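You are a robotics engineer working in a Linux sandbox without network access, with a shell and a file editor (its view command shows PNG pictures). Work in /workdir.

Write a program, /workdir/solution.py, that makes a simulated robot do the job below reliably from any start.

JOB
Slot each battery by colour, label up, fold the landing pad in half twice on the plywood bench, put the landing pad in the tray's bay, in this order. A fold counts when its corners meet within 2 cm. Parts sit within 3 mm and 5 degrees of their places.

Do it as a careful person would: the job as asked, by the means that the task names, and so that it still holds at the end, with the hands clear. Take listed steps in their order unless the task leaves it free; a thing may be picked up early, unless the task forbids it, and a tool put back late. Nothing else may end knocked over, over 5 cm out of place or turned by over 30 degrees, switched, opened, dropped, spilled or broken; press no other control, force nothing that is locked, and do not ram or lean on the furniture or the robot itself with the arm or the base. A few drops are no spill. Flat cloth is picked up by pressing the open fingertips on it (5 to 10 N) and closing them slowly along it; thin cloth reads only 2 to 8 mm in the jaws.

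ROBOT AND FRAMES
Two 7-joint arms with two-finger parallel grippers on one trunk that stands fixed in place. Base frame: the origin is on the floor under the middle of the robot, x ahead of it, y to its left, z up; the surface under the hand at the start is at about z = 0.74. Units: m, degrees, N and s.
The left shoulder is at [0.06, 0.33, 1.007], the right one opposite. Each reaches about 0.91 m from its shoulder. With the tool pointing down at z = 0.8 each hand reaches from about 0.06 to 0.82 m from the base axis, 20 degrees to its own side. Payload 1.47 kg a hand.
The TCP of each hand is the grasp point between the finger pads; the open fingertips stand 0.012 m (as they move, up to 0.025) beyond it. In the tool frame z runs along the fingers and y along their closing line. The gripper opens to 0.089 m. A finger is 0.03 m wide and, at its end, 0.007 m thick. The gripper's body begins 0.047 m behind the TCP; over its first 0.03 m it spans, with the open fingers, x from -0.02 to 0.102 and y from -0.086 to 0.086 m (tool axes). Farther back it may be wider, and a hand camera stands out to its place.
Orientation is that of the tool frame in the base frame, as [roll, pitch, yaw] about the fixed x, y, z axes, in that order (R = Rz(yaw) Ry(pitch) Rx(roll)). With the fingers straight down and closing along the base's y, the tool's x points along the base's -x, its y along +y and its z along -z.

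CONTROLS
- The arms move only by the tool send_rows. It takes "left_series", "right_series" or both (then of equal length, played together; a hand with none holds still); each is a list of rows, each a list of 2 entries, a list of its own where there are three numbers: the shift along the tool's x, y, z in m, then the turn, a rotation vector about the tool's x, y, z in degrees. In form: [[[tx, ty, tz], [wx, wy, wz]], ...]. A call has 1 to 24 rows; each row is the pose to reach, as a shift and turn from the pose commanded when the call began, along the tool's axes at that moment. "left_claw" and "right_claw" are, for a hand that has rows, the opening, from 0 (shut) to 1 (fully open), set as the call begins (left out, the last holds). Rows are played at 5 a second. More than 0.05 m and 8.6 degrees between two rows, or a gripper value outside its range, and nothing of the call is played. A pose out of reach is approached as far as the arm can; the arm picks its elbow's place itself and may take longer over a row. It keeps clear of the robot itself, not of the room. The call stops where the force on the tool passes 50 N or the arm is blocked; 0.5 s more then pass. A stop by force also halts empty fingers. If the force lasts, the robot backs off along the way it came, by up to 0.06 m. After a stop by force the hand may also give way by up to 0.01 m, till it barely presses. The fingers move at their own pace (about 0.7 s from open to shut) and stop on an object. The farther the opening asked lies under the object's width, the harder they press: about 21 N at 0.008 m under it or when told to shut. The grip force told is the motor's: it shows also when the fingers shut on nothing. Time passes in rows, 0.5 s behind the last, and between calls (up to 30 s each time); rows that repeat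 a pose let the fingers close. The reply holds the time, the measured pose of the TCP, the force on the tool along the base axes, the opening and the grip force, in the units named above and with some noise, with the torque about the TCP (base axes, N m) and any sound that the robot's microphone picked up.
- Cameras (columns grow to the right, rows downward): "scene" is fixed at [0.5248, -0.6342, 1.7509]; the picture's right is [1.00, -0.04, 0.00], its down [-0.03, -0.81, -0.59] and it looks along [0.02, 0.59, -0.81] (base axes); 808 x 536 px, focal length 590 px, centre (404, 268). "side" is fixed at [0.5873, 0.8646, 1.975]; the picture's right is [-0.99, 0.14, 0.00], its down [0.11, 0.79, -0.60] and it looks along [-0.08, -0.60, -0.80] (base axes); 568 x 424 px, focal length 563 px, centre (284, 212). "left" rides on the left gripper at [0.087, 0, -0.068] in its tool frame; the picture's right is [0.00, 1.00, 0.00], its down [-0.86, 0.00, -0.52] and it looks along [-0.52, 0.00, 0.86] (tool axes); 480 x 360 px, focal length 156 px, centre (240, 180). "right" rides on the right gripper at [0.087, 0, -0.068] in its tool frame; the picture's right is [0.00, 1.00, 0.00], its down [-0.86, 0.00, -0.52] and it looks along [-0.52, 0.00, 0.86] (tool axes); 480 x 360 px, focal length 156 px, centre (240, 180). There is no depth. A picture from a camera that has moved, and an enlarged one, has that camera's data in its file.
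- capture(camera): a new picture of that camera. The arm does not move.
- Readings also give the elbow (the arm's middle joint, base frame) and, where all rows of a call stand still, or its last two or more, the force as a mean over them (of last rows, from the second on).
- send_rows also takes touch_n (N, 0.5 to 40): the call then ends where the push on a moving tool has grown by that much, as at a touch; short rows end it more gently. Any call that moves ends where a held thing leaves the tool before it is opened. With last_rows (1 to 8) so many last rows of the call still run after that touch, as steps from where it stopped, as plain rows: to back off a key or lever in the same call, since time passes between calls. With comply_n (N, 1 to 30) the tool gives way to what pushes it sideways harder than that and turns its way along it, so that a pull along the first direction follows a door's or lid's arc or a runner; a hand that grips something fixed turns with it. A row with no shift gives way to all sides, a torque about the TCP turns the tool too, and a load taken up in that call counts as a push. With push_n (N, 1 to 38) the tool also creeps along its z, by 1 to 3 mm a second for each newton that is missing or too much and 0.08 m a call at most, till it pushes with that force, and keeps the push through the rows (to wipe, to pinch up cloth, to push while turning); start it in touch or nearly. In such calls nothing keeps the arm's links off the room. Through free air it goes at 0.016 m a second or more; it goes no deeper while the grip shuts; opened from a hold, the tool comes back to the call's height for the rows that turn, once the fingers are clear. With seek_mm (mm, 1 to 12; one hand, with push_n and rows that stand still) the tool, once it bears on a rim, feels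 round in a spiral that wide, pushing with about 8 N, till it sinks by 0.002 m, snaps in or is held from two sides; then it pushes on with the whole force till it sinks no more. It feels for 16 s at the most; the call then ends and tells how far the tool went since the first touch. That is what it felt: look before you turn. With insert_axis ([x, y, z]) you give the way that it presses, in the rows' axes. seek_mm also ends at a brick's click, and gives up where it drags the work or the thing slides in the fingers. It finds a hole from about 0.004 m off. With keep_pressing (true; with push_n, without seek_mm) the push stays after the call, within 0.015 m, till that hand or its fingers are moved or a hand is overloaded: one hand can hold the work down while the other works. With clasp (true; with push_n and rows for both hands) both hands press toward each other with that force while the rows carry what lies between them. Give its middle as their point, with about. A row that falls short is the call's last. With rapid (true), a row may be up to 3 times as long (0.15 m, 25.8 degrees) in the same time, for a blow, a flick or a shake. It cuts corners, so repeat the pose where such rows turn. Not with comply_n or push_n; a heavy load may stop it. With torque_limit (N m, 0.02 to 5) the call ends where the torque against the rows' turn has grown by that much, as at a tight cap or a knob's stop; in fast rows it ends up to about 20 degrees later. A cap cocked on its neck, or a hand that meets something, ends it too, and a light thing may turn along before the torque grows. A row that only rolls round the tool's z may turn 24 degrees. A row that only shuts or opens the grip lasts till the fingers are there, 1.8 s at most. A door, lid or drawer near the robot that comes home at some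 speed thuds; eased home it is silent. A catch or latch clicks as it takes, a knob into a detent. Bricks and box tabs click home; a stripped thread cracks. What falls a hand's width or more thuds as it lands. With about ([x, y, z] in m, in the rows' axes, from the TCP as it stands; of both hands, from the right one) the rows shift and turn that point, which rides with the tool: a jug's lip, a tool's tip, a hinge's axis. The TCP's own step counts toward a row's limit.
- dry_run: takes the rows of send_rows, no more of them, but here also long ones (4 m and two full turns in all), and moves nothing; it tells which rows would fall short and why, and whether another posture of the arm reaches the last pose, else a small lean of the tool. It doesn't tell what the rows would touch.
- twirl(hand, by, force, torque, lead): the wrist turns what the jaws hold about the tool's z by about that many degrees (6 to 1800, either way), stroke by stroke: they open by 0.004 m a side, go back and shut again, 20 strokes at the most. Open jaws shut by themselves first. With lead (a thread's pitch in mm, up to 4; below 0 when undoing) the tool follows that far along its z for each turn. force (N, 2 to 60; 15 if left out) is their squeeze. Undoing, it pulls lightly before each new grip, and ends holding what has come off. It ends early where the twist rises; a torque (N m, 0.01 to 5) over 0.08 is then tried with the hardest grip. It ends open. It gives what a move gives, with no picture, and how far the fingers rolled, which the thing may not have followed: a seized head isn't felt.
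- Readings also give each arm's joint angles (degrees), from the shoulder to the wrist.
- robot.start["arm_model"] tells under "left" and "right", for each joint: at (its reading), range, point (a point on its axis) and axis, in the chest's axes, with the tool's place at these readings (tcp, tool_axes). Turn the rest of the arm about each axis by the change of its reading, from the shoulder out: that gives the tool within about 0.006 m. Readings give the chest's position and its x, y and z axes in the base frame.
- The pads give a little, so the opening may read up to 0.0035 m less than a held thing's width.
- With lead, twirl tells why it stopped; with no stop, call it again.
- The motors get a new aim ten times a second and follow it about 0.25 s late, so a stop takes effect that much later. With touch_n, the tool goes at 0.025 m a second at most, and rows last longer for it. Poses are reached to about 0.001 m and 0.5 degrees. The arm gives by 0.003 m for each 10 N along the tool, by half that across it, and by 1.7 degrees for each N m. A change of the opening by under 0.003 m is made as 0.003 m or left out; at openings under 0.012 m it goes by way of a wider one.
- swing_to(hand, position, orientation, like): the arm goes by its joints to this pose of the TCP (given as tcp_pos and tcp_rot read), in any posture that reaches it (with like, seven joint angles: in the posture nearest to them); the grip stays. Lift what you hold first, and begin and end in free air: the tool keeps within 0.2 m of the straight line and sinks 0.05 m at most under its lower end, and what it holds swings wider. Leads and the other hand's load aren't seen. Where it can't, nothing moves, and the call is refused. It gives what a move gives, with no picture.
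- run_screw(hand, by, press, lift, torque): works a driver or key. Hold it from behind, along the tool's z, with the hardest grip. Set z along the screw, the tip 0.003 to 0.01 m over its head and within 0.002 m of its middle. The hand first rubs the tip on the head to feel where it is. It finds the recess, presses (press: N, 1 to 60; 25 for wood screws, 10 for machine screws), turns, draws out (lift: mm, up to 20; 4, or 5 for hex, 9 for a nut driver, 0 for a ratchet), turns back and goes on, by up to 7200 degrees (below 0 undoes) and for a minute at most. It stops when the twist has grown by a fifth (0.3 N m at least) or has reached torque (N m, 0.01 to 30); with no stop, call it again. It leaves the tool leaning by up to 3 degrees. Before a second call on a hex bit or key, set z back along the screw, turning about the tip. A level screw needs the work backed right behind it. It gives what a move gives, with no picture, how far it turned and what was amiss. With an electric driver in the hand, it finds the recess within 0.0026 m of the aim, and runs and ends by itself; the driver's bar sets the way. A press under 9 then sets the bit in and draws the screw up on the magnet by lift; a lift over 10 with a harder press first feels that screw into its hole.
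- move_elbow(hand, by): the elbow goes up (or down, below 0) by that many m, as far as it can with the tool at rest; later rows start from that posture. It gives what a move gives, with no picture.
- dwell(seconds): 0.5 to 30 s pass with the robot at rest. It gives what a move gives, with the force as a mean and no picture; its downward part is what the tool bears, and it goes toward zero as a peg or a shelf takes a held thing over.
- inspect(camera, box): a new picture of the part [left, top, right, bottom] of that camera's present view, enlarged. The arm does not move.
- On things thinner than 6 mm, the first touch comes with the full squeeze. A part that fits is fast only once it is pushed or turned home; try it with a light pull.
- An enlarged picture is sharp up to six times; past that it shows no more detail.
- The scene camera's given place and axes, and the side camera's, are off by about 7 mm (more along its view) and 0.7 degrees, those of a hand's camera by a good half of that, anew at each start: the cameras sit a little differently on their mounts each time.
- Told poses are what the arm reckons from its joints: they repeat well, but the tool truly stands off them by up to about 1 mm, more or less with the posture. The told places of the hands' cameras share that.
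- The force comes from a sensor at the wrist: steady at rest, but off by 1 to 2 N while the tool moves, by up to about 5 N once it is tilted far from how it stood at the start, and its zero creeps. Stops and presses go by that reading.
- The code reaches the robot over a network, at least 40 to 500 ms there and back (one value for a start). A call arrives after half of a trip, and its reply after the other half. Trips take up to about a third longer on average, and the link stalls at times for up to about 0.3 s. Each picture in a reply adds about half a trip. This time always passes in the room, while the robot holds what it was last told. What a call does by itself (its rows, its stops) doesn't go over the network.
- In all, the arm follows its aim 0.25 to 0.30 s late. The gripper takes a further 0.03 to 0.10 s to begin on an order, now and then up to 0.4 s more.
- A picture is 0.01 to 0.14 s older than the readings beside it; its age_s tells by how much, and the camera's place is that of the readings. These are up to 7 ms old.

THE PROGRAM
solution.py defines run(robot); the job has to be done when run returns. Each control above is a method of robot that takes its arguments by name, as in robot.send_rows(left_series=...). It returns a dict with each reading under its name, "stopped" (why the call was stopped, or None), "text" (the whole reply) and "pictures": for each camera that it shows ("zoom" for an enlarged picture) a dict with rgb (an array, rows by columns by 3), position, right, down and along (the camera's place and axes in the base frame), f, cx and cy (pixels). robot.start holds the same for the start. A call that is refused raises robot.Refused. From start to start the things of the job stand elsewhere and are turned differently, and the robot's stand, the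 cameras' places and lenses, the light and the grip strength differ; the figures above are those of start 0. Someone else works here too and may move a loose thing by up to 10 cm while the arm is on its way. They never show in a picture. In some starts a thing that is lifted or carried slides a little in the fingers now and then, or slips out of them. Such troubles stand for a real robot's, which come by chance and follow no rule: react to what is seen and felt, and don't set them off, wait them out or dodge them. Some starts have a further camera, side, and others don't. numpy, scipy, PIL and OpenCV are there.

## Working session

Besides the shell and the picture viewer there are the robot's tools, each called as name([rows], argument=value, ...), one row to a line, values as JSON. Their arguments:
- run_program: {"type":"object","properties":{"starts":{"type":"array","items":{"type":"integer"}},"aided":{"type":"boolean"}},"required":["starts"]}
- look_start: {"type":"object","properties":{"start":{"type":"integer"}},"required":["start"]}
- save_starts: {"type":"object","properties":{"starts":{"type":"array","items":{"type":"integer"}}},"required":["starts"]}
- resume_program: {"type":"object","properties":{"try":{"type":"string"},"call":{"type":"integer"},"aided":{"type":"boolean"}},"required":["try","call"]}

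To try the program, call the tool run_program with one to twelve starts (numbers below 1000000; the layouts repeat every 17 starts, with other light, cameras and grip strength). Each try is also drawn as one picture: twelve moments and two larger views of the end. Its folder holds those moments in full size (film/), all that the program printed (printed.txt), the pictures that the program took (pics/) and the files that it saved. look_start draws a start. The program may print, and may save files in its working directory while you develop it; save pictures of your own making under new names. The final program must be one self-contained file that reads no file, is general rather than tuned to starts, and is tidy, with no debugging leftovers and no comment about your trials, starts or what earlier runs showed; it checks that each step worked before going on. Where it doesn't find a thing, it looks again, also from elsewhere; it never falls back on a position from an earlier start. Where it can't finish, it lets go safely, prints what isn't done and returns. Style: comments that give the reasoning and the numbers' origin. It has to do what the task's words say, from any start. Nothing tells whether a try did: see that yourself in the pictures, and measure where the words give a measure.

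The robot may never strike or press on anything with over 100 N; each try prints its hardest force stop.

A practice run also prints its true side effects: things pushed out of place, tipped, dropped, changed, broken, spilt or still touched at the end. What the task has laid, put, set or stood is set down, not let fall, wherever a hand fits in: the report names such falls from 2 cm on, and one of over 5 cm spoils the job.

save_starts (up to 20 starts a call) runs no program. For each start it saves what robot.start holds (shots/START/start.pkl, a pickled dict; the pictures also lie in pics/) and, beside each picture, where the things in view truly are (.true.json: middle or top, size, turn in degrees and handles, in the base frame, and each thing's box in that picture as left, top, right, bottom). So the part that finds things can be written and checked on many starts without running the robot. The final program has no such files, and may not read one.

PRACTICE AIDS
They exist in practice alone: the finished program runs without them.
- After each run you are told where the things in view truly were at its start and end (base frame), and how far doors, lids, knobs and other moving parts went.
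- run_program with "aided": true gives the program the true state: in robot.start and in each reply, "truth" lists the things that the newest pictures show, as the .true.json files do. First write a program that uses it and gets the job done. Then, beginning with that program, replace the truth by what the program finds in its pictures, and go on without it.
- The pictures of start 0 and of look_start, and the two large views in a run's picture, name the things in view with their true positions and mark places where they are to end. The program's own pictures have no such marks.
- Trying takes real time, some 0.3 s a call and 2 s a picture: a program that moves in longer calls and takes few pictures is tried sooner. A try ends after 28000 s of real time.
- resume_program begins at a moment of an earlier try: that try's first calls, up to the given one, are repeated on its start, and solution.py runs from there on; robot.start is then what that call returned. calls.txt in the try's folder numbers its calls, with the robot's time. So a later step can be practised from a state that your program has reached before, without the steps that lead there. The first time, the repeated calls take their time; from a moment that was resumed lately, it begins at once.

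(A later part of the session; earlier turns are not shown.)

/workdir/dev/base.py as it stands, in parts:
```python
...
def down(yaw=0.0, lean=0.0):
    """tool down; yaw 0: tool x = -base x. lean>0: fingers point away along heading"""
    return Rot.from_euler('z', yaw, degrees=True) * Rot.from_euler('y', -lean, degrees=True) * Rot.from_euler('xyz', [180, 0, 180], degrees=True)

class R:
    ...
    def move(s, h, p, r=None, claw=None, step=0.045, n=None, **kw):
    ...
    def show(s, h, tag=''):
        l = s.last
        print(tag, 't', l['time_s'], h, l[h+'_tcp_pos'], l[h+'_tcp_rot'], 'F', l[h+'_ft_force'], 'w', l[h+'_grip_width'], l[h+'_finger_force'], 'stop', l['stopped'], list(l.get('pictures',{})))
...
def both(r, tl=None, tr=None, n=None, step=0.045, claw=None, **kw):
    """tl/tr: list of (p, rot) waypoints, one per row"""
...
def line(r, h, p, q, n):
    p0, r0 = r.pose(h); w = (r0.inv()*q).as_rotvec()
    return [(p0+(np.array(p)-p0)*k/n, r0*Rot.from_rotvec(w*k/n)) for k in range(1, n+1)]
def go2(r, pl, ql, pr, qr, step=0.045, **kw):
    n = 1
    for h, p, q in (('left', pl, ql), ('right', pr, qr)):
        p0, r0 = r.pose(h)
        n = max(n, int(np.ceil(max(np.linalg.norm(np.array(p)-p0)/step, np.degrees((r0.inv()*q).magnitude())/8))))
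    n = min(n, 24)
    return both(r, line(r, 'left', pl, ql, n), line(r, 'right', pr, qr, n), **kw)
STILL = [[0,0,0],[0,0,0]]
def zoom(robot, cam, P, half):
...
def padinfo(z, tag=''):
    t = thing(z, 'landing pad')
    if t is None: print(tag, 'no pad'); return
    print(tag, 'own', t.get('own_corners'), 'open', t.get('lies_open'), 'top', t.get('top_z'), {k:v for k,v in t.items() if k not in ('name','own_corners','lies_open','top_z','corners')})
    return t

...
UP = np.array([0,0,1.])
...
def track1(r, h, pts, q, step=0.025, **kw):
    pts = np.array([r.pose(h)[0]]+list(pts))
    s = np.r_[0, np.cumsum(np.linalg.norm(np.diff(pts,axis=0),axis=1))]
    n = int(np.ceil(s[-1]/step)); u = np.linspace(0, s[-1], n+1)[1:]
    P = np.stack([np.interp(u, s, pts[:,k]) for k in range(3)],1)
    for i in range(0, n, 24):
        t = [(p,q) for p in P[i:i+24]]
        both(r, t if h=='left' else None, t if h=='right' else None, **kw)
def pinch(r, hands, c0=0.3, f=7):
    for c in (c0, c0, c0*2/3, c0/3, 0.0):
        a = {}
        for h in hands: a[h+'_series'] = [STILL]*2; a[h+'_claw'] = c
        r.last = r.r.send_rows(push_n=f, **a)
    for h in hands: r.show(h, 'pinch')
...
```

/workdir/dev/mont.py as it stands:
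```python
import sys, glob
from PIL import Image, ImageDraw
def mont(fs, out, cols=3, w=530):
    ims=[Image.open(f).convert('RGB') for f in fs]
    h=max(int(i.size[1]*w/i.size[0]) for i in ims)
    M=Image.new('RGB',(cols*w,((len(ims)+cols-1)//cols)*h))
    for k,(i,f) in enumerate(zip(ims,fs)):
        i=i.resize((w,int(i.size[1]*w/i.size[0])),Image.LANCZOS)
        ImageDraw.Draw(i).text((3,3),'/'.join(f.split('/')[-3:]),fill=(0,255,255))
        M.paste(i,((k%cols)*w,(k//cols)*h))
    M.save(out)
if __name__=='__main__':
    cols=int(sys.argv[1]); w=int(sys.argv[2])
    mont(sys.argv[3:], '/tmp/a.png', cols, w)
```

```bash
cd /workdir; d=$(ls -d runs/* | tail -1); cat $d/calls.txt | tail -3| tr '\n' ';'; python3 dev/mont.py 3 530 $(ls $d/pics/*.png | tail -11)
```

```text
31 41.3 s capture;32 41.6 s capture;33 41.8 s inspect;
```

View /tmp/a.png

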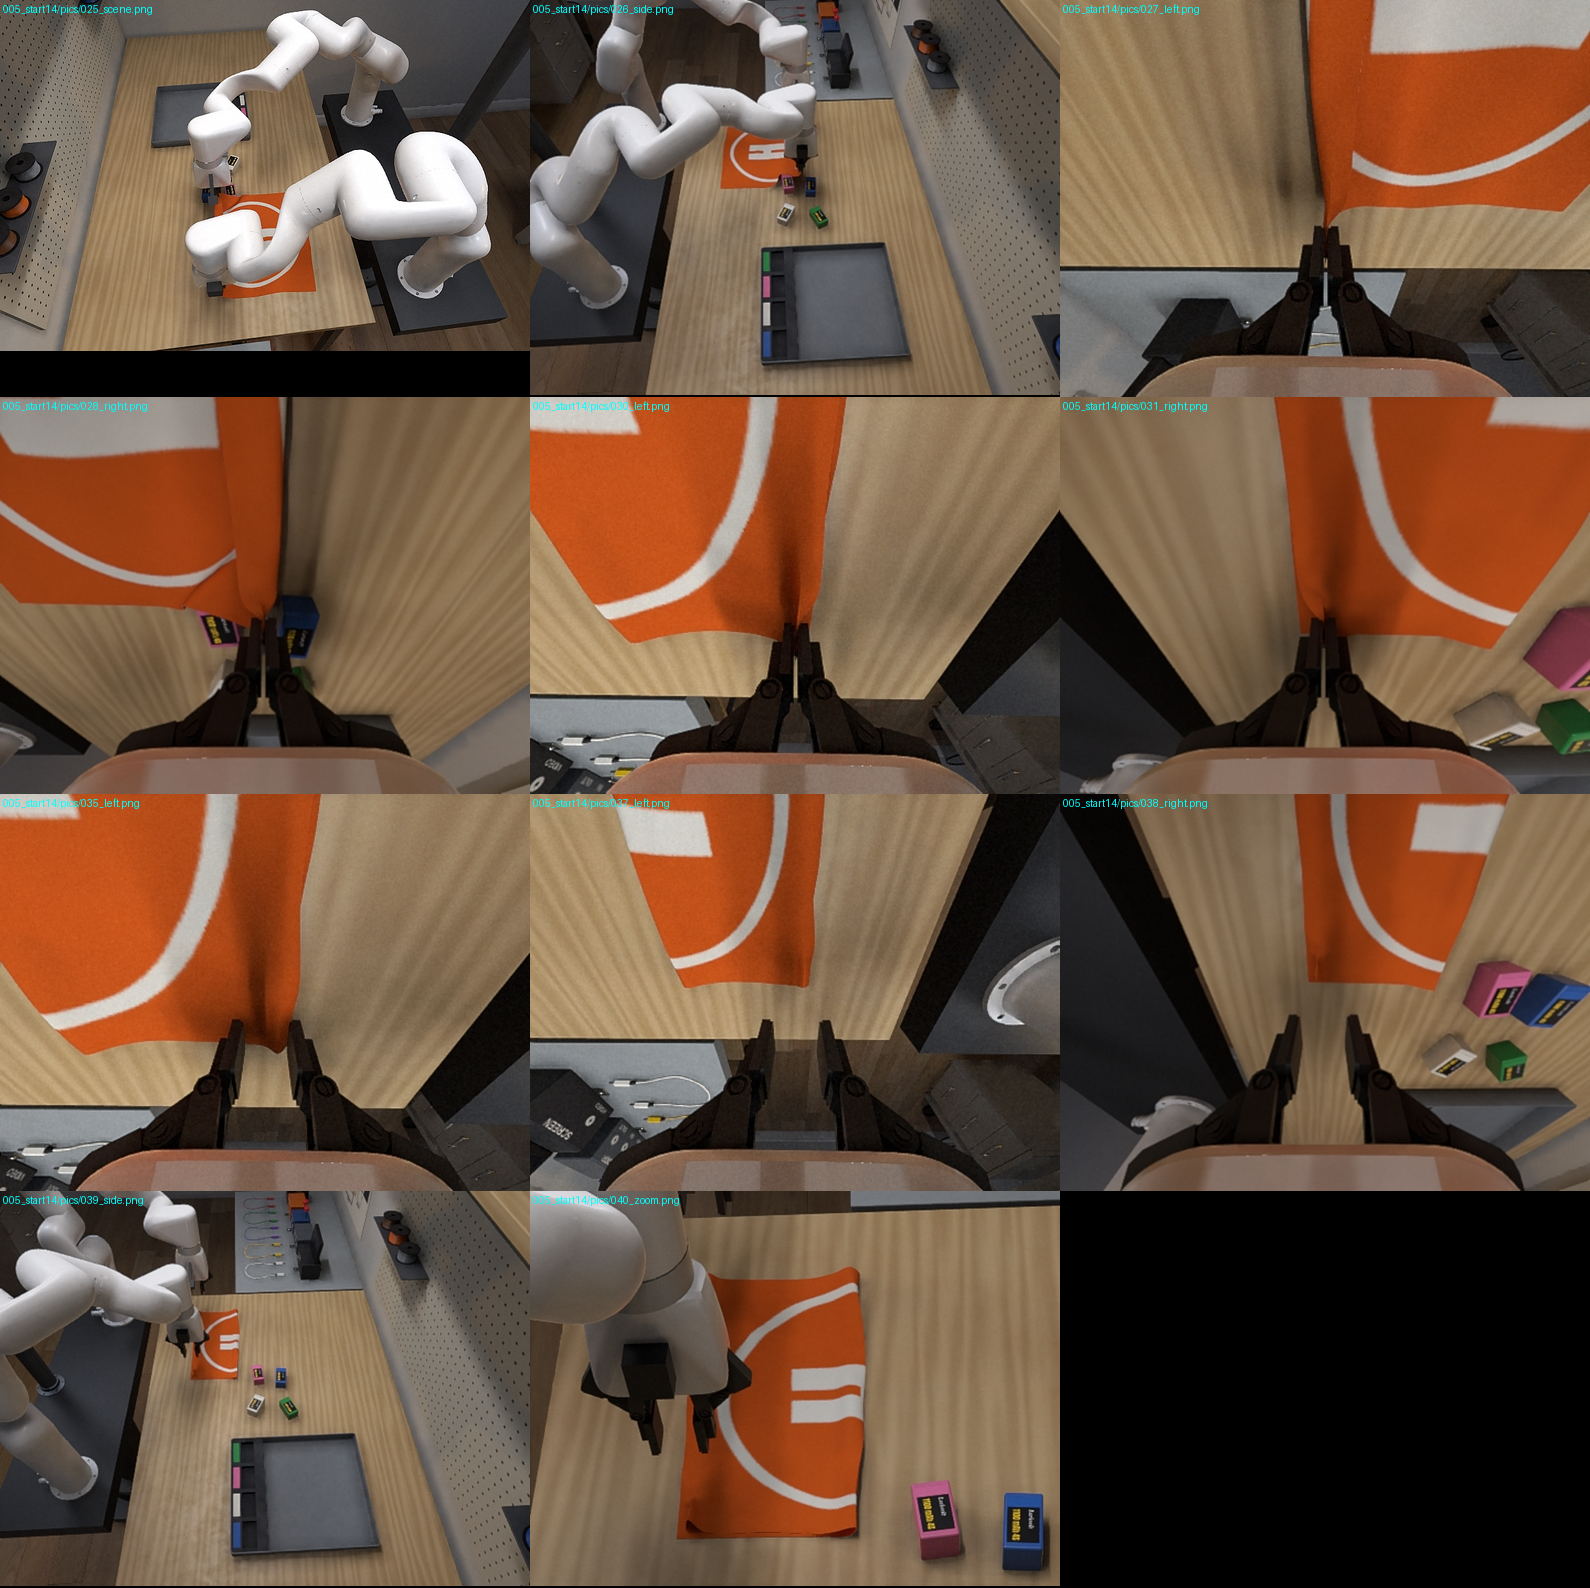

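```bash
cd /workdir; cat > dev/e4.py <<'EOF'
def run(robot):
    r = R(robot)
    C = np.array(padinfo(robot.start)['own_corners'])
    r.move('right', [0.40,-0.25,0.95], down(-90))
    ql = down(180)
    xm = 0.425; yl = 0.336; yr = 0.003
    r.move('left', [xm, yl-0.018, 0.86], down(179))
    r.move('left', [xm, yl-0.018, 0.78], ql, claw=0.33)
    r.move('left', [xm, yl-0.018, 0.772], ql)
    pinch(r, ['left'], 0.33)
    padinfo(robot.capture(camera='left'),'pinched')
    track1(r, 'left', [[xm, yl-0.025, 0.81]], ql, step=0.015); r.show('left')
    padinfo(zoom(robot,'side',[0.45,0.17,0.76],0.3),'lifted')
    track1(r, 'left', [[xm, yl-0.07, 0.86],[xm, 0.17, 0.885]], ql)
    padinfo(zoom(robot,'side',[0.45,0.17,0.76],0.3),'mid')
    track1(r, 'left', [[xm, 0.08, 0.85],[xm, yr+0.018, 0.79]], ql)
    padinfo(zoom(robot,'side',[0.45,0.17,0.76],0.3),'over'); robot.capture(camera='left')
    track1(r, 'left', [[xm, yr+0.018, 0.774]], ql, step=0.005)
    r.last = robot.send_rows(left_series=[STILL]*3, left_claw=0.4)
    padinfo(robot.capture(camera='left'),'open')
    track1(r, 'left', [[xm, yr+0.018, 0.87],[xm, 0.1,0.9]], ql, step=0.02)
    padinfo(robot.capture(camera='left'),'up')
    padinfo(zoom(robot,'side',[0.45,0.1,0.76],0.2),'end')
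EOF
cat dev/base.py dev/e4.py > solution.py
```

```text
(no output)
```

resume_program(try="005_start14", call=33, aided=true)

```text
start 14: the program ran to its end; ended at 76 s after 24 calls; force stops 0; side effects: none; picture: runs/006_start14/film.png
truly, at the start (base frame, m): green flight pack middle [0.667, -0.139, 0.756], turned -65.0 degrees; pink flight pack middle [0.577, -0.002, 0.756], turned -84.0 degrees; white flight pack middle [0.567, -0.124, 0.756], turned -118.0 degrees; blue flight pack middle [0.652, -0.018, 0.756], turned -95.0 degrees; landing pad middle [0.6, 0.225, 0.741], its own corners [[0.468, 0.414, 0.741], [0.416, 0.091, 0.741], [0.743, 0.043, 0.741], [0.661, 0.239, 0.741]], 88% lying open; plywood bench top [0.625, -0.275, 0.74], turned -90.0 degrees; tray's bay top [0.714, -0.4, 0.744], turned -90.0 degrees; grey field tray middle [0.67, -0.4, 0.758], turned -90.0 degrees
truly, at the end (base frame, m): green flight pack middle [0.667, -0.139, 0.756], turned -65.0 degrees; pink flight pack middle [0.577, -0.002, 0.756], turned -84.0 degrees; white flight pack middle [0.567, -0.124, 0.756], turned -118.0 degrees; blue flight pack middle [0.652, -0.018, 0.756], turned -95.0 degrees; landing pad middle [0.422, 0.104, 0.746], its own corners [[0.363, -0.015, 0.769], [0.358, 0.016, 0.742], [0.351, 0.01, 0.741], [0.316, 0.179, 0.744]], 31% lying open; plywood bench top [0.625, -0.275, 0.74], turned -90.0 degrees; tray's bay top [0.714, -0.4, 0.744], turned -90.0 degrees; grey field tray middle [0.67, -0.4, 0.758], turned -90.0 degrees
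 own [[0.355, 0.335, 0.741], [0.36, 0.007, 0.743], [0.352, 0.002, 0.741], [0.36, 0.337, 0.741]] open 0.5 top 0.755 {'centre': [0.431, 0.167, 0.742]}
pinch t 61.6 left [0.4267, 0.3175, 0.7659] [179.6, -0.4, 0.1] F [-0.3, 0.0, 6.3] w 0.0021 13.7 stop None []
pinched own [[0.364, 0.348, 0.742], [0.357, 0.017, 0.744], [0.351, 0.01, 0.741], [0.378, 0.344, 0.741]] open 0.49 top 0.756 {'centre': [0.432, 0.176, 0.742]}
 t 63.2 left [0.4239, 0.311, 0.8061] [-179.6, 0.4, 0.1] F [0.0, 0.1, 0.0] w 0.0021 12.9 stop None []
lifted own [[0.361, 0.342, 0.783], [0.357, 0.017, 0.744], [0.351, 0.01, 0.741], [0.369, 0.346, 0.741]] open 0.49 top 0.796 {'centre': [0.431, 0.175, 0.747]}
mid own [[0.405, 0.213, 0.863], [0.357, 0.017, 0.744], [0.351, 0.01, 0.741], [0.342, 0.278, 0.741]] open 0.38 top 0.876 {'centre': [0.427, 0.149, 0.762]}
over own [[0.372, 0.062, 0.768], [0.358, 0.016, 0.743], [0.351, 0.01, 0.741], [0.316, 0.179, 0.744]] open 0.3 top 0.779 {'centre': [0.422, 0.105, 0.747]}
open own [[0.362, -0.013, 0.774], [0.358, 0.016, 0.742], [0.351, 0.01, 0.741], [0.316, 0.179, 0.744]] open 0.3 top 0.775 {'centre': [0.422, 0.104, 0.746]}
up own [[0.363, -0.015, 0.769], [0.358, 0.016, 0.742], [0.351, 0.01, 0.741], [0.316, 0.179, 0.744]] open 0.31 top 0.774 {'centre': [0.422, 0.104, 0.746]}
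end own [[0.363, -0.015, 0.769], [0.358, 0.016, 0.742], [0.351, 0.01, 0.741], [0.316, 0.179, 0.744]] open 0.31 top 0.774 {'centre': [0.422, 0.104, 0.746]}
```

```bash
cd /workdir; d=$(ls -d runs/* | tail -1); cat $d/calls.txt | tail -3| tr '\n' ';'; python3 dev/mont.py 3 480 $(ls $d/pics/*.png | tail -9)
```

```text
55 75.5 s send_rows;56 75.7 s capture;57 76.0 s inspect;
```

View /tmp/a.png

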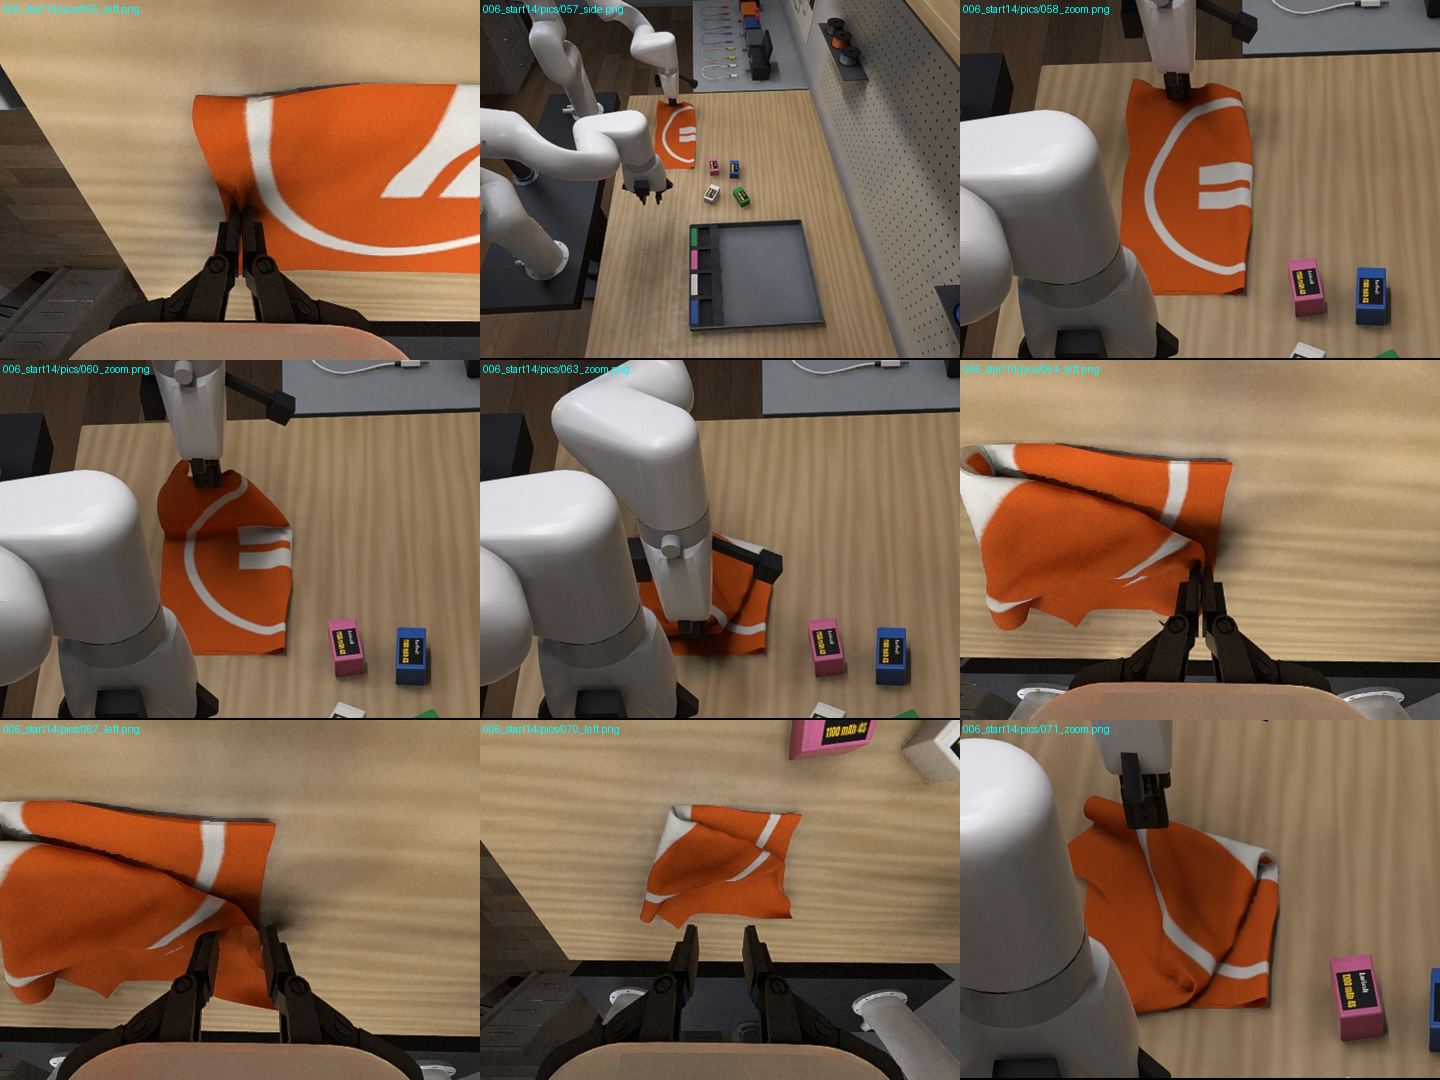

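```bash
cd /workdir; cat >> dev/base.py <<'EOF'

def pinch2(r, c, f=7, steps=4):
    for k in [0]+list(range(steps+1)):
        a = {}
        for h in c: a[h+'_series'] = [STILL]*2; a[h+'_claw'] = c[h]*(1-k/steps)
        r.last = r.r.send_rows(push_n=f, **a)
        print('   ', [(r.last[h+'_grip_width'], r.last[h+'_finger_force'], r.last[h+'_tcp_pos'][2], r.last[h+'_ft_force'][2]) for h in c])
EOF
cat > dev/e5.py <<'EOF'
def run(robot):
    r = R(robot)
    r.last = robot.send_rows(left_series=[STILL]*5, right_series=[STILL]*5, left_claw=0, right_claw=0); r.show('left'); r.show('right')
    go2(r, [0.38,0.32,0.86], down(179), [0.38,0.0,0.86], down(-179), claw=0.6)
    go2(r, [0.38,0.32,0.86], down(179), [0.38,0.0,0.86], down(-179))
    padinfo(robot.capture(camera='left'),'start')
EOF
cat dev/base.py dev/e5.py > solution.py
```

```text
(no output)
```

resume_program(try="005_start14", call=33, aided=true)

```text
start 14: the program ran to its end; ended at 49 s after 4 calls; force stops 0; side effects: none; picture: runs/007_start14/film.png
truly, at the start (base frame, m): green flight pack middle [0.667, -0.139, 0.756], turned -65.0 degrees; pink flight pack middle [0.577, -0.002, 0.756], turned -84.0 degrees; white flight pack middle [0.567, -0.124, 0.756], turned -118.0 degrees; blue flight pack middle [0.652, -0.018, 0.756], turned -95.0 degrees; landing pad middle [0.6, 0.225, 0.741], its own corners [[0.468, 0.414, 0.741], [0.416, 0.091, 0.741], [0.743, 0.043, 0.741], [0.661, 0.239, 0.741]], 88% lying open; plywood bench top [0.625, -0.275, 0.74], turned -90.0 degrees; tray's bay top [0.714, -0.4, 0.744], turned -90.0 degrees; grey field tray middle [0.67, -0.4, 0.758], turned -90.0 degrees
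truly, at the end (base frame, m): green flight pack middle [0.667, -0.139, 0.756], turned -65.0 degrees; pink flight pack middle [0.577, -0.002, 0.756], turned -84.0 degrees; white flight pack middle [0.567, -0.124, 0.756], turned -118.0 degrees; blue flight pack middle [0.652, -0.018, 0.756], turned -95.0 degrees; landing pad middle [0.431, 0.167, 0.742], its own corners [[0.355, 0.335, 0.741], [0.36, 0.007, 0.743], [0.352, 0.002, 0.741], [0.36, 0.337, 0.741]], 50% lying open; plywood bench top [0.625, -0.275, 0.74], turned -90.0 degrees; tray's bay top [0.714, -0.4, 0.744], turned -90.0 degrees; white lead middle [0.6, 0.585, 0.742]; white plug middle [0.698, 0.545, 0.746], turned -90.0 degrees
 t 44.1 left [0.3719, 0.3183, 0.8703] [179.6, 0.0, -89.9] F [-0.2, -0.2, -0.4] w 0.0 21.7 stop None []
 t 44.1 right [0.3713, 0.0203, 0.8694] [179.8, 0.4, 90.1] F [0.1, 0.1, -0.2] w 0.0 22.4 stop None []
start own [[0.355, 0.335, 0.741], [0.36, 0.007, 0.743], [0.352, 0.002, 0.741], [0.36, 0.337, 0.741]] open 0.5 top 0.755 {'centre': [0.431, 0.167, 0.742]}
```

```bash
cd /workdir; d=$(ls -d runs/* | tail -1); tail -3 $d/calls.txt; cat > dev/e5.py <<'EOF'
def run(robot):
    r = R(robot)
    ql = down(179); qr = down(-179)
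    gl = np.array([0.378,0.336-0.030,0]); gr = np.array([0.378,0.003+0.020,0])
    c = {'left':0.56,'right':0.56}
    r.last = both(r, line(r,'left',gl+0.80*UP,ql,3), line(r,'right',gr+0.80*UP,qr,3), claw=0.56)
    go2(r, gl+0.774*UP, ql, gr+0.774*UP, qr, step=0.015)
    robot.capture(camera='left'); robot.capture(camera='right')
    pinch2(r, c)
    padinfo(robot.capture(camera='left'),'pinched'); robot.capture(camera='right')
    go2(r, gl+0.86*UP+[0,-0.02,0], ql, gr+0.86*UP+[0,0.02,0], qr, step=0.015); r.show('left'); r.show('right')
    padinfo(robot.capture(camera='left'),'lifted'); robot.capture(camera='right')
EOF
cat dev/base.py dev/e5.py > solution.py
```

```text
35 47.2 s send_rows
36 48.3 s send_rows
37 48.5 s capture
```

resume_program(try="007_start14", call=37, aided=true)

```text
start 14: the program ran to its end; ended at 69 s after 15 calls; force stops 0; side effects: landing pad is still touched; picture: runs/008_start14/film.png
truly, at the start (base frame, m): green flight pack middle [0.667, -0.139, 0.756], turned -65.0 degrees; pink flight pack middle [0.577, -0.002, 0.756], turned -84.0 degrees; white flight pack middle [0.567, -0.124, 0.756], turned -118.0 degrees; blue flight pack middle [0.652, -0.018, 0.756], turned -95.0 degrees; landing pad middle [0.6, 0.225, 0.741], its own corners [[0.468, 0.414, 0.741], [0.416, 0.091, 0.741], [0.743, 0.043, 0.741], [0.661, 0.239, 0.741]], 88% lying open; plywood bench top [0.625, -0.275, 0.74], turned -90.0 degrees; tray's bay top [0.714, -0.4, 0.744], turned -90.0 degrees; grey field tray middle [0.67, -0.4, 0.758], turned -90.0 degrees
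truly, at the end (base frame, m): green flight pack middle [0.667, -0.139, 0.756], turned -65.0 degrees; pink flight pack middle [0.577, -0.002, 0.756], turned -84.0 degrees; white flight pack middle [0.567, -0.124, 0.756], turned -118.0 degrees; blue flight pack middle [0.652, -0.018, 0.756], turned -95.0 degrees; landing pad middle [0.416, 0.158, 0.761], its own corners [[0.341, 0.295, 0.849], [0.368, 0.036, 0.859], [0.35, 0.009, 0.742], [0.363, 0.324, 0.741]], 45% lying open; plywood bench top [0.625, -0.275, 0.74], turned -90.0 degrees; tray's bay top [0.714, -0.4, 0.744], turned -90.0 degrees; white lead middle [0.6, 0.585, 0.742]; white plug middle [0.698, 0.545, 0.746], turned -90.0 degrees
    [(0.05, 0.1, 0.7689, 0.2), (0.05, 0.0, 0.7684, 0.4)]
    [(0.0504, 0.6, 0.7642, 4.0), (0.05, 0.1, 0.7643, 2.6)]
    [(0.0372, 2.6, 0.7658, 6.8), (0.0376, 0.9, 0.7656, 8.0)]
    [(0.0248, 1.8, 0.7665, 6.0), (0.0244, 1.9, 0.7664, 7.6)]
    [(0.0124, 0.0, 0.7667, 8.8), (0.0115, 2.7, 0.7665, 9.3)]
    [(0.0023, 3.5, 0.7664, 7.1), (0.0092, 28.1, 0.7665, 6.7)]
pinched own [[0.354, 0.325, 0.743], [0.369, 0.021, 0.771], [0.358, 0.023, 0.745], [0.366, 0.32, 0.74]] open 0.47 top 0.771 {'centre': [0.43, 0.16, 0.742]}
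 t 68.6 left [0.3771, 0.2865, 0.857] [-179.7, 0.6, -0.9] F [-0.3, 0.0, 0.1] w 0.0017 27.8 stop None []
 t 68.6 right [0.3779, 0.0406, 0.8543] [179.5, 0.5, 0.9] F [-0.1, 0.0, -0.1] w 0.0088 26.9 stop None []
lifted own [[0.34, 0.295, 0.848], [0.368, 0.036, 0.859], [0.35, 0.009, 0.742], [0.363, 0.324, 0.741]] open 0.45 top 0.859 {'centre': [0.416, 0.158, 0.761]}
```

```bash
cd /workdir; d=$(ls -d runs/* | tail -1); cat $d/calls.txt | tail -1| tr '\n' ';'; python3 dev/mont.py 3 480 $(ls $d/pics/*left.png | tail -3) $(ls $d/pics/*right.png | tail -3)
```

```text
52 69.1 s capture;
```

View /tmp/a.png

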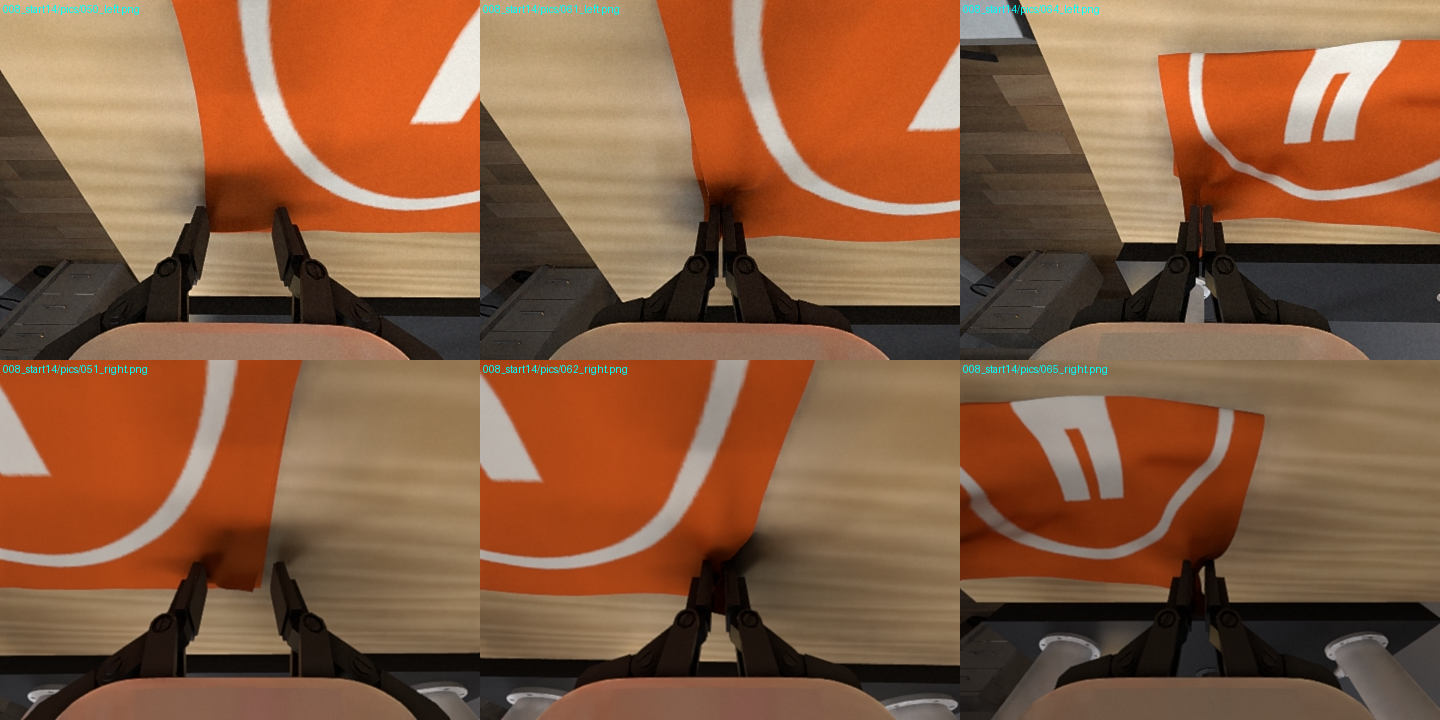

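```bash
cd /workdir; pip list 2>/dev/null | head -30; which gcc g++ cc; cat > dev/e5.py <<'EOF'
def run(robot):
    r = R(robot)
    ql = down(135); qr = down(-135)
    s = np.sqrt(.5)
    gl = np.array([0.357,0.336,0])+0.014*np.array([s,-s,0]); gr = np.array([0.355,0.004,0])+0.024*np.array([s,s,0])
    c = {'left':0.75,'right':0.98}
    r.last = robot.send_rows(left_series=[STILL], right_series=[STILL], left_claw=c['left'], right_claw=c['right'])
    go2(r, gl+0.78*UP, ql, gr+0.78*UP, qr)
    go2(r, gl+0.764*UP, ql, gr+0.757*UP, qr, step=0.015)
    robot.capture(camera='left'); robot.capture(camera='right')
    pinch2(r, c, steps=6)
    padinfo(robot.capture(camera='left'),'pinched'); robot.capture(camera='right')
    go2(r, gl+0.86*UP+[0.02,-0.02,0], ql, gr+0.86*UP+[0.02,0.02,0], qr, step=0.015); r.show('left'); r.show('right')
    padinfo(robot.capture(camera='left'),'lifted'); robot.capture(camera='right')
EOF
cat dev/base.py dev/e5.py > solution.py
```

```text
which: no gcc in (/usr/local/sbin:/usr/local/bin:/usr/sbin:/usr/bin:/sbin:/bin)
which: no g++ in (/usr/local/sbin:/usr/local/bin:/usr/sbin:/usr/bin:/sbin:/bin)
which: no cc in (/usr/local/sbin:/usr/local/bin:/usr/sbin:/usr/bin:/sbin:/bin)
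```

resume_program(try="007_start14", call=37, aided=true)

```text
start 14: the program ran to its end; ended at 73 s after 18 calls; force stops 0; side effects: landing pad is still touched; picture: runs/009_start14/film.png
truly, at the start (base frame, m): green flight pack middle [0.667, -0.139, 0.756], turned -65.0 degrees; pink flight pack middle [0.577, -0.002, 0.756], turned -84.0 degrees; white flight pack middle [0.567, -0.124, 0.756], turned -118.0 degrees; blue flight pack middle [0.652, -0.018, 0.756], turned -95.0 degrees; landing pad middle [0.6, 0.225, 0.741], its own corners [[0.468, 0.414, 0.741], [0.416, 0.091, 0.741], [0.743, 0.043, 0.741], [0.661, 0.239, 0.741]], 88% lying open; plywood bench top [0.625, -0.275, 0.74], turned -90.0 degrees; tray's bay top [0.714, -0.4, 0.744], turned -90.0 degrees; grey field tray middle [0.67, -0.4, 0.758], turned -90.0 degrees
truly, at the end (base frame, m): green flight pack middle [0.667, -0.139, 0.756], turned -65.0 degrees; pink flight pack middle [0.577, -0.002, 0.756], turned -84.0 degrees; white flight pack middle [0.567, -0.124, 0.756], turned -118.0 degrees; blue flight pack middle [0.652, -0.018, 0.756], turned -95.0 degrees; landing pad middle [0.429, 0.169, 0.789], its own corners [[0.384, 0.309, 0.844], [0.385, 0.034, 0.838], [0.388, 0.035, 0.841], [0.38, 0.311, 0.839]], 32% lying open; plywood bench top [0.625, -0.275, 0.74], turned -90.0 degrees; tray's bay top [0.714, -0.4, 0.744], turned -90.0 degrees; white lead middle [0.6, 0.585, 0.742]; white plug middle [0.698, 0.545, 0.746], turned -90.0 degrees
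    [(0.0676, 1.0, 0.76, 2.7), (0.088, 1.7, 0.7537, 5.4)]
    [(0.068, 2.1, 0.7593, 6.6), (0.0884, 3.2, 0.7534, 7.6)]
    [(0.0561, 1.7, 0.7618, 7.5), (0.0708, 2.4, 0.7589, 8.4)]
    [(0.0437, 1.4, 0.7643, 4.7), (0.0571, 2.2, 0.7621, 7.8)]
    [(0.0319, 1.4, 0.7655, 7.7), (0.0407, 1.5, 0.7644, 6.4)]
    [(0.0225, 0.6, 0.7659, 5.1), (0.0283, 1.6, 0.7653, 7.2)]
    [(0.0111, 3.4, 0.7657, 7.8), (0.0128, 1.7, 0.7658, 5.5)]
    [(0.0023, 27.8, 0.7652, 6.7), (0.0048, 5.3, 0.7657, 7.3)]
pinched own [[0.366, 0.328, 0.752], [0.369, 0.019, 0.749], [0.372, 0.02, 0.753], [0.363, 0.33, 0.747]] open 0.37 top 0.775 {'centre': [0.433, 0.173, 0.748]}
 t 72.6 left [0.386, 0.3059, 0.8569] [179.9, 0.3, -44.8] F [0.2, 0.4, -0.2] w 0.0023 28.0 stop None []
 t 72.6 right [0.3904, 0.0393, 0.8548] [179.7, 0.8, 44.9] F [-0.6, -0.3, -0.6] w 0.0027 28.1 stop None []
lifted own [[0.384, 0.309, 0.844], [0.385, 0.034, 0.838], [0.388, 0.036, 0.841], [0.38, 0.311, 0.839]] open 0.32 top 0.863 {'centre': [0.429, 0.169, 0.789]}
```

```bash
cd /workdir; d=$(ls -d runs/* | tail -1); cat $d/calls.txt | tail -1| tr '\n' ';'; python3 dev/mont.py 3 480 $(ls $d/pics/*left.png | tail -3) $(ls $d/pics/*right.png | tail -3)
```

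```text
55 73.0 s capture;
```

View /tmp/a.png

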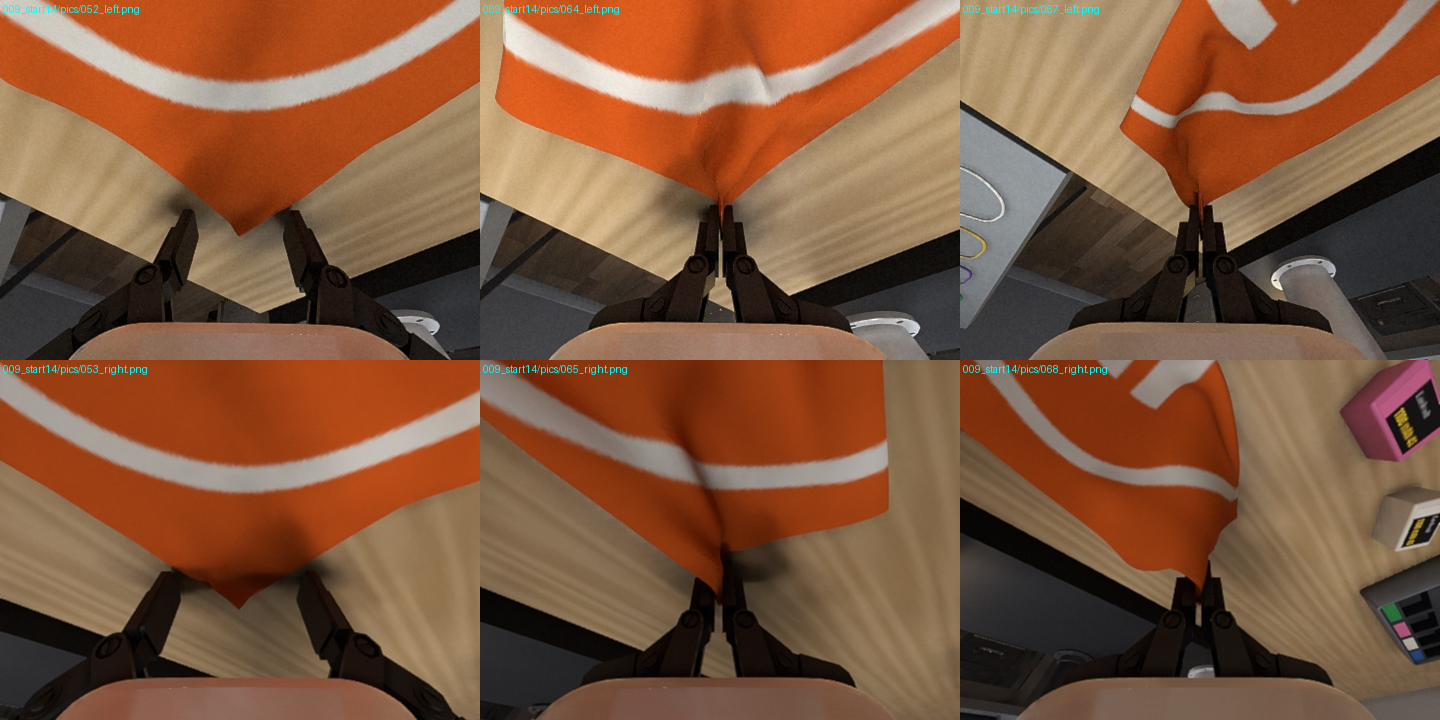

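```bash
cd /workdir; cat > dev/e6.py <<'EOF'
def run(robot):
    r = R(robot)
    ql = down(179)
    xm = 0.43; yl = 0.337; yr = 0.003
    w = 0.06; inner = yl+0.008-w
    go2(r, [xm, inner+w/2, 0.79], ql, [0.36,-0.3,0.9], down(-179), claw=w/0.089)
    r.move('left', [xm, inner+w/2, 0.764], ql, step=0.015)
    r.last = robot.send_rows(left_series=[STILL]*3, push_n=7); r.show('left')
    n = 6
    for k in range(1,n+1):
        d = ql.inv().apply([0,-w/2/n,0])
        r.last = robot.send_rows(left_series=[[list(map(float,d)),[0,0,0]]], left_claw=w/0.089*(1-k/n), push_n=7); r.show('left')
    padinfo(robot.capture(camera='left'),'pinched')
    track1(r, 'left', [[xm, inner-0.005, 0.81]], ql, step=0.015); r.show('left')
    padinfo(zoom(robot,'side',[0.45,0.17,0.76],0.3),'lifted')
    track1(r, 'left', [[xm, inner-0.05, 0.86],[xm, 0.16, 0.875]], ql)
    padinfo(zoom(robot,'side',[0.45,0.17,0.76],0.3),'mid'); robot.capture(camera='left')
    track1(r, 'left', [[xm, 0.08, 0.845],[xm, yr+0.03, 0.79]], ql)
    padinfo(robot.capture(camera='left'),'over'); 
    track1(r, 'left', [[xm, yr+0.03, 0.774]], ql, step=0.008)
    r.last = robot.send_rows(left_series=[STILL]*2, left_claw=0.6)
    track1(r, 'left', [[xm, yr+0.03, 0.87],[xm, 0.1,0.9]], ql, step=0.03)
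    padinfo(robot.capture(camera='left'),'up')
    padinfo(zoom(robot,'side',[0.45,0.1,0.76],0.2),'end')
EOF
cat dev/base.py dev/e6.py > solution.py
```

```text
(no output)
```

resume_program(try="007_start14", call=37, aided=true)

```text
start 14: the program ran to its end; ended at 76 s after 23 calls; force stops 0; side effects: none; picture: runs/010_start14/film.png
truly, at the start (base frame, m): green flight pack middle [0.667, -0.139, 0.756], turned -65.0 degrees; pink flight pack middle [0.577, -0.002, 0.756], turned -84.0 degrees; white flight pack middle [0.567, -0.124, 0.756], turned -118.0 degrees; blue flight pack middle [0.652, -0.018, 0.756], turned -95.0 degrees; landing pad middle [0.6, 0.225, 0.741], its own corners [[0.468, 0.414, 0.741], [0.416, 0.091, 0.741], [0.743, 0.043, 0.741], [0.661, 0.239, 0.741]], 88% lying open; plywood bench top [0.625, -0.275, 0.74], turned -90.0 degrees; tray's bay top [0.714, -0.4, 0.744], turned -90.0 degrees; grey field tray middle [0.67, -0.4, 0.758], turned -90.0 degrees
truly, at the end (base frame, m): green flight pack middle [0.667, -0.139, 0.756], turned -65.0 degrees; pink flight pack middle [0.577, -0.002, 0.756], turned -84.0 degrees; white flight pack middle [0.567, -0.124, 0.756], turned -118.0 degrees; blue flight pack middle [0.652, -0.018, 0.756], turned -95.0 degrees; landing pad middle [0.432, 0.076, 0.744], its own corners [[0.349, -0.022, 0.753], [0.348, 0.008, 0.741], [0.352, 0.007, 0.741], [0.361, -0.007, 0.751]], 26% lying open; plywood bench top [0.625, -0.275, 0.74], turned -90.0 degrees; tray's bay top [0.714, -0.4, 0.744], turned -90.0 degrees; grey field tray middle [0.67, -0.4, 0.758], turned -90.0 degrees
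 t 54.1 left [0.4316, 0.3146, 0.7611] [179.4, 0.0, -0.7] F [-1.8, -1.0, 7.7] w 0.0611 2.3 stop None []
 t 55.6 left [0.4321, 0.3109, 0.7628] [179.9, -0.3, -0.7] F [-0.9, 1.3, 9.3] w 0.0517 2.7 stop None []
 t 57.0 left [0.4323, 0.3069, 0.7639] [-179.9, -0.3, -0.6] F [-1.0, 3.7, 10.6] w 0.0403 3.1 stop None []
 t 58.5 left [0.4328, 0.3019, 0.7646] [-179.9, -0.2, -0.5] F [0.2, 3.5, 8.2] w 0.0292 1.3 stop None []
 t 60.0 left [0.4327, 0.2959, 0.7649] [-179.8, -0.1, -0.9] F [-0.1, 2.3, 8.1] w 0.0204 2.0 stop None []
 t 61.5 left [0.4327, 0.29, 0.7657] [179.9, -0.1, -0.7] F [0.9, 0.1, 8.2] w 0.0101 0.0 stop None []
 t 63.0 left [0.4326, 0.2855, 0.7658] [179.9, 0.0, -0.6] F [-0.1, 2.4, 8.0] w 0.0032 7.0 stop None []
pinched own [[0.378, 0.334, 0.741], [0.36, 0.013, 0.743], [0.352, 0.007, 0.741], [0.385, 0.327, 0.741]] open 0.46 top 0.764 {'centre': [0.433, 0.166, 0.743]}
 t 64.6 left [0.4278, 0.2796, 0.806] [179.9, -0.1, -1.1] F [-0.1, 0.1, -0.2] w 0.0027 6.4 stop None []
lifted own [[0.378, 0.326, 0.777], [0.36, 0.013, 0.743], [0.352, 0.007, 0.741], [0.383, 0.32, 0.778]] open 0.44 top 0.804 {'centre': [0.432, 0.166, 0.75]}
mid own [[0.39, 0.208, 0.844], [0.36, 0.013, 0.743], [0.352, 0.007, 0.741], [0.395, 0.202, 0.847]] open 0.3 top 0.877 {'centre': [0.432, 0.13, 0.773]}
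over own [[0.377, 0.076, 0.76], [0.359, 0.01, 0.743], [0.352, 0.007, 0.741], [0.379, 0.069, 0.759]] open 0.24 top 0.794 {'centre': [0.432, 0.082, 0.749]}
up own [[0.349, -0.022, 0.753], [0.348, 0.008, 0.741], [0.352, 0.007, 0.741], [0.361, -0.007, 0.751]] open 0.26 top 0.77 {'centre': [0.432, 0.076, 0.744]}
end own [[0.349, -0.022, 0.753], [0.348, 0.008, 0.741], [0.352, 0.007, 0.741], [0.361, -0.007, 0.751]] open 0.26 top 0.77 {'centre': [0.432, 0.076, 0.744]}
```

```bash
cd /workdir; d=$(ls -d runs/* | tail -1); cat $d/calls.txt | tail -1| tr '\n' ';'; python3 dev/mont.py 4 400 $(ls $d/pics/*.png | tail -8)
```

```text
60 75.5 s inspect;
```

View /tmp/a.png

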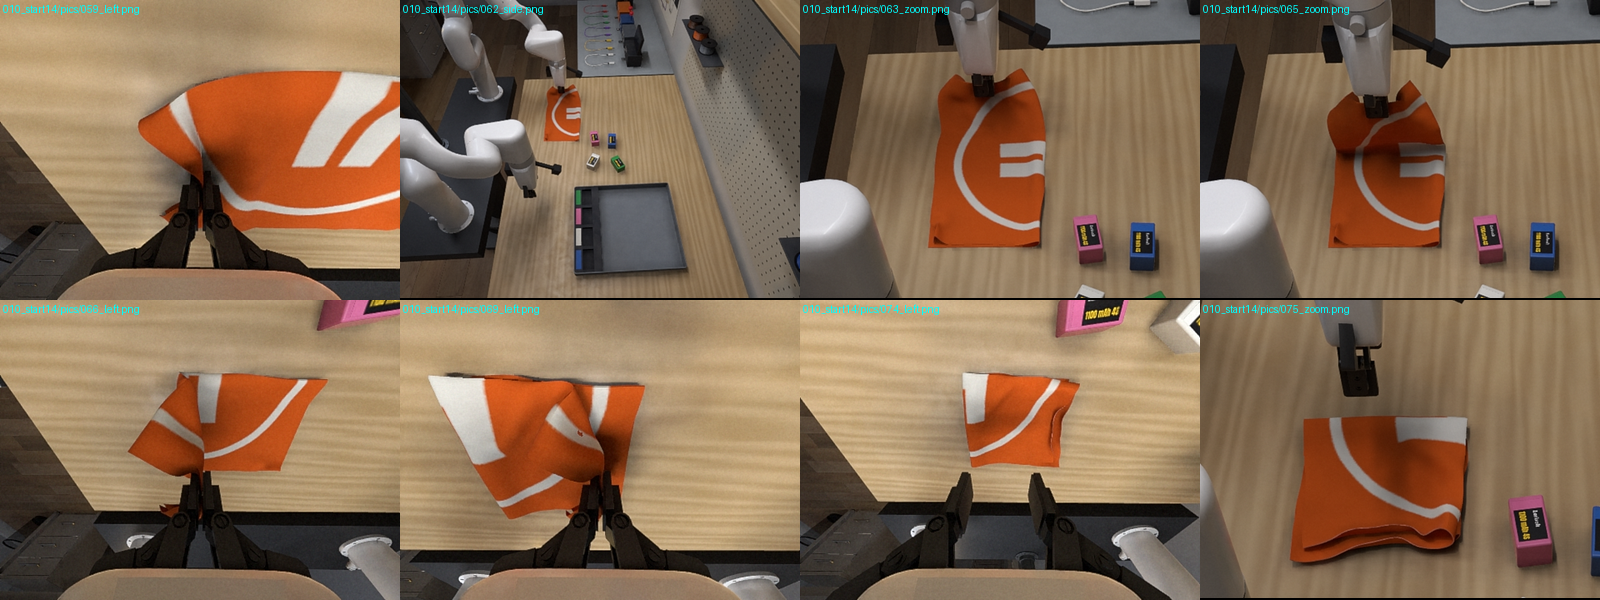

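```bash
cd /workdir; python3 -c "
from PIL import Image
a=Image.open('runs/010_start14/pics/075_zoom.png').crop((100,130,420,400)).resize((800,675),Image.LANCZOS)
b=Image.open('runs/010_start14/pics/074_left.png').crop((180,70,360,222)).resize((800,675),Image.LANCZOS)
m=Image.new('RGB',(1600,675)); m.paste(a,(0,0)); m.paste(b,(800,0)); m.save('/tmp/a.png')"
```

```text
(no output)
```

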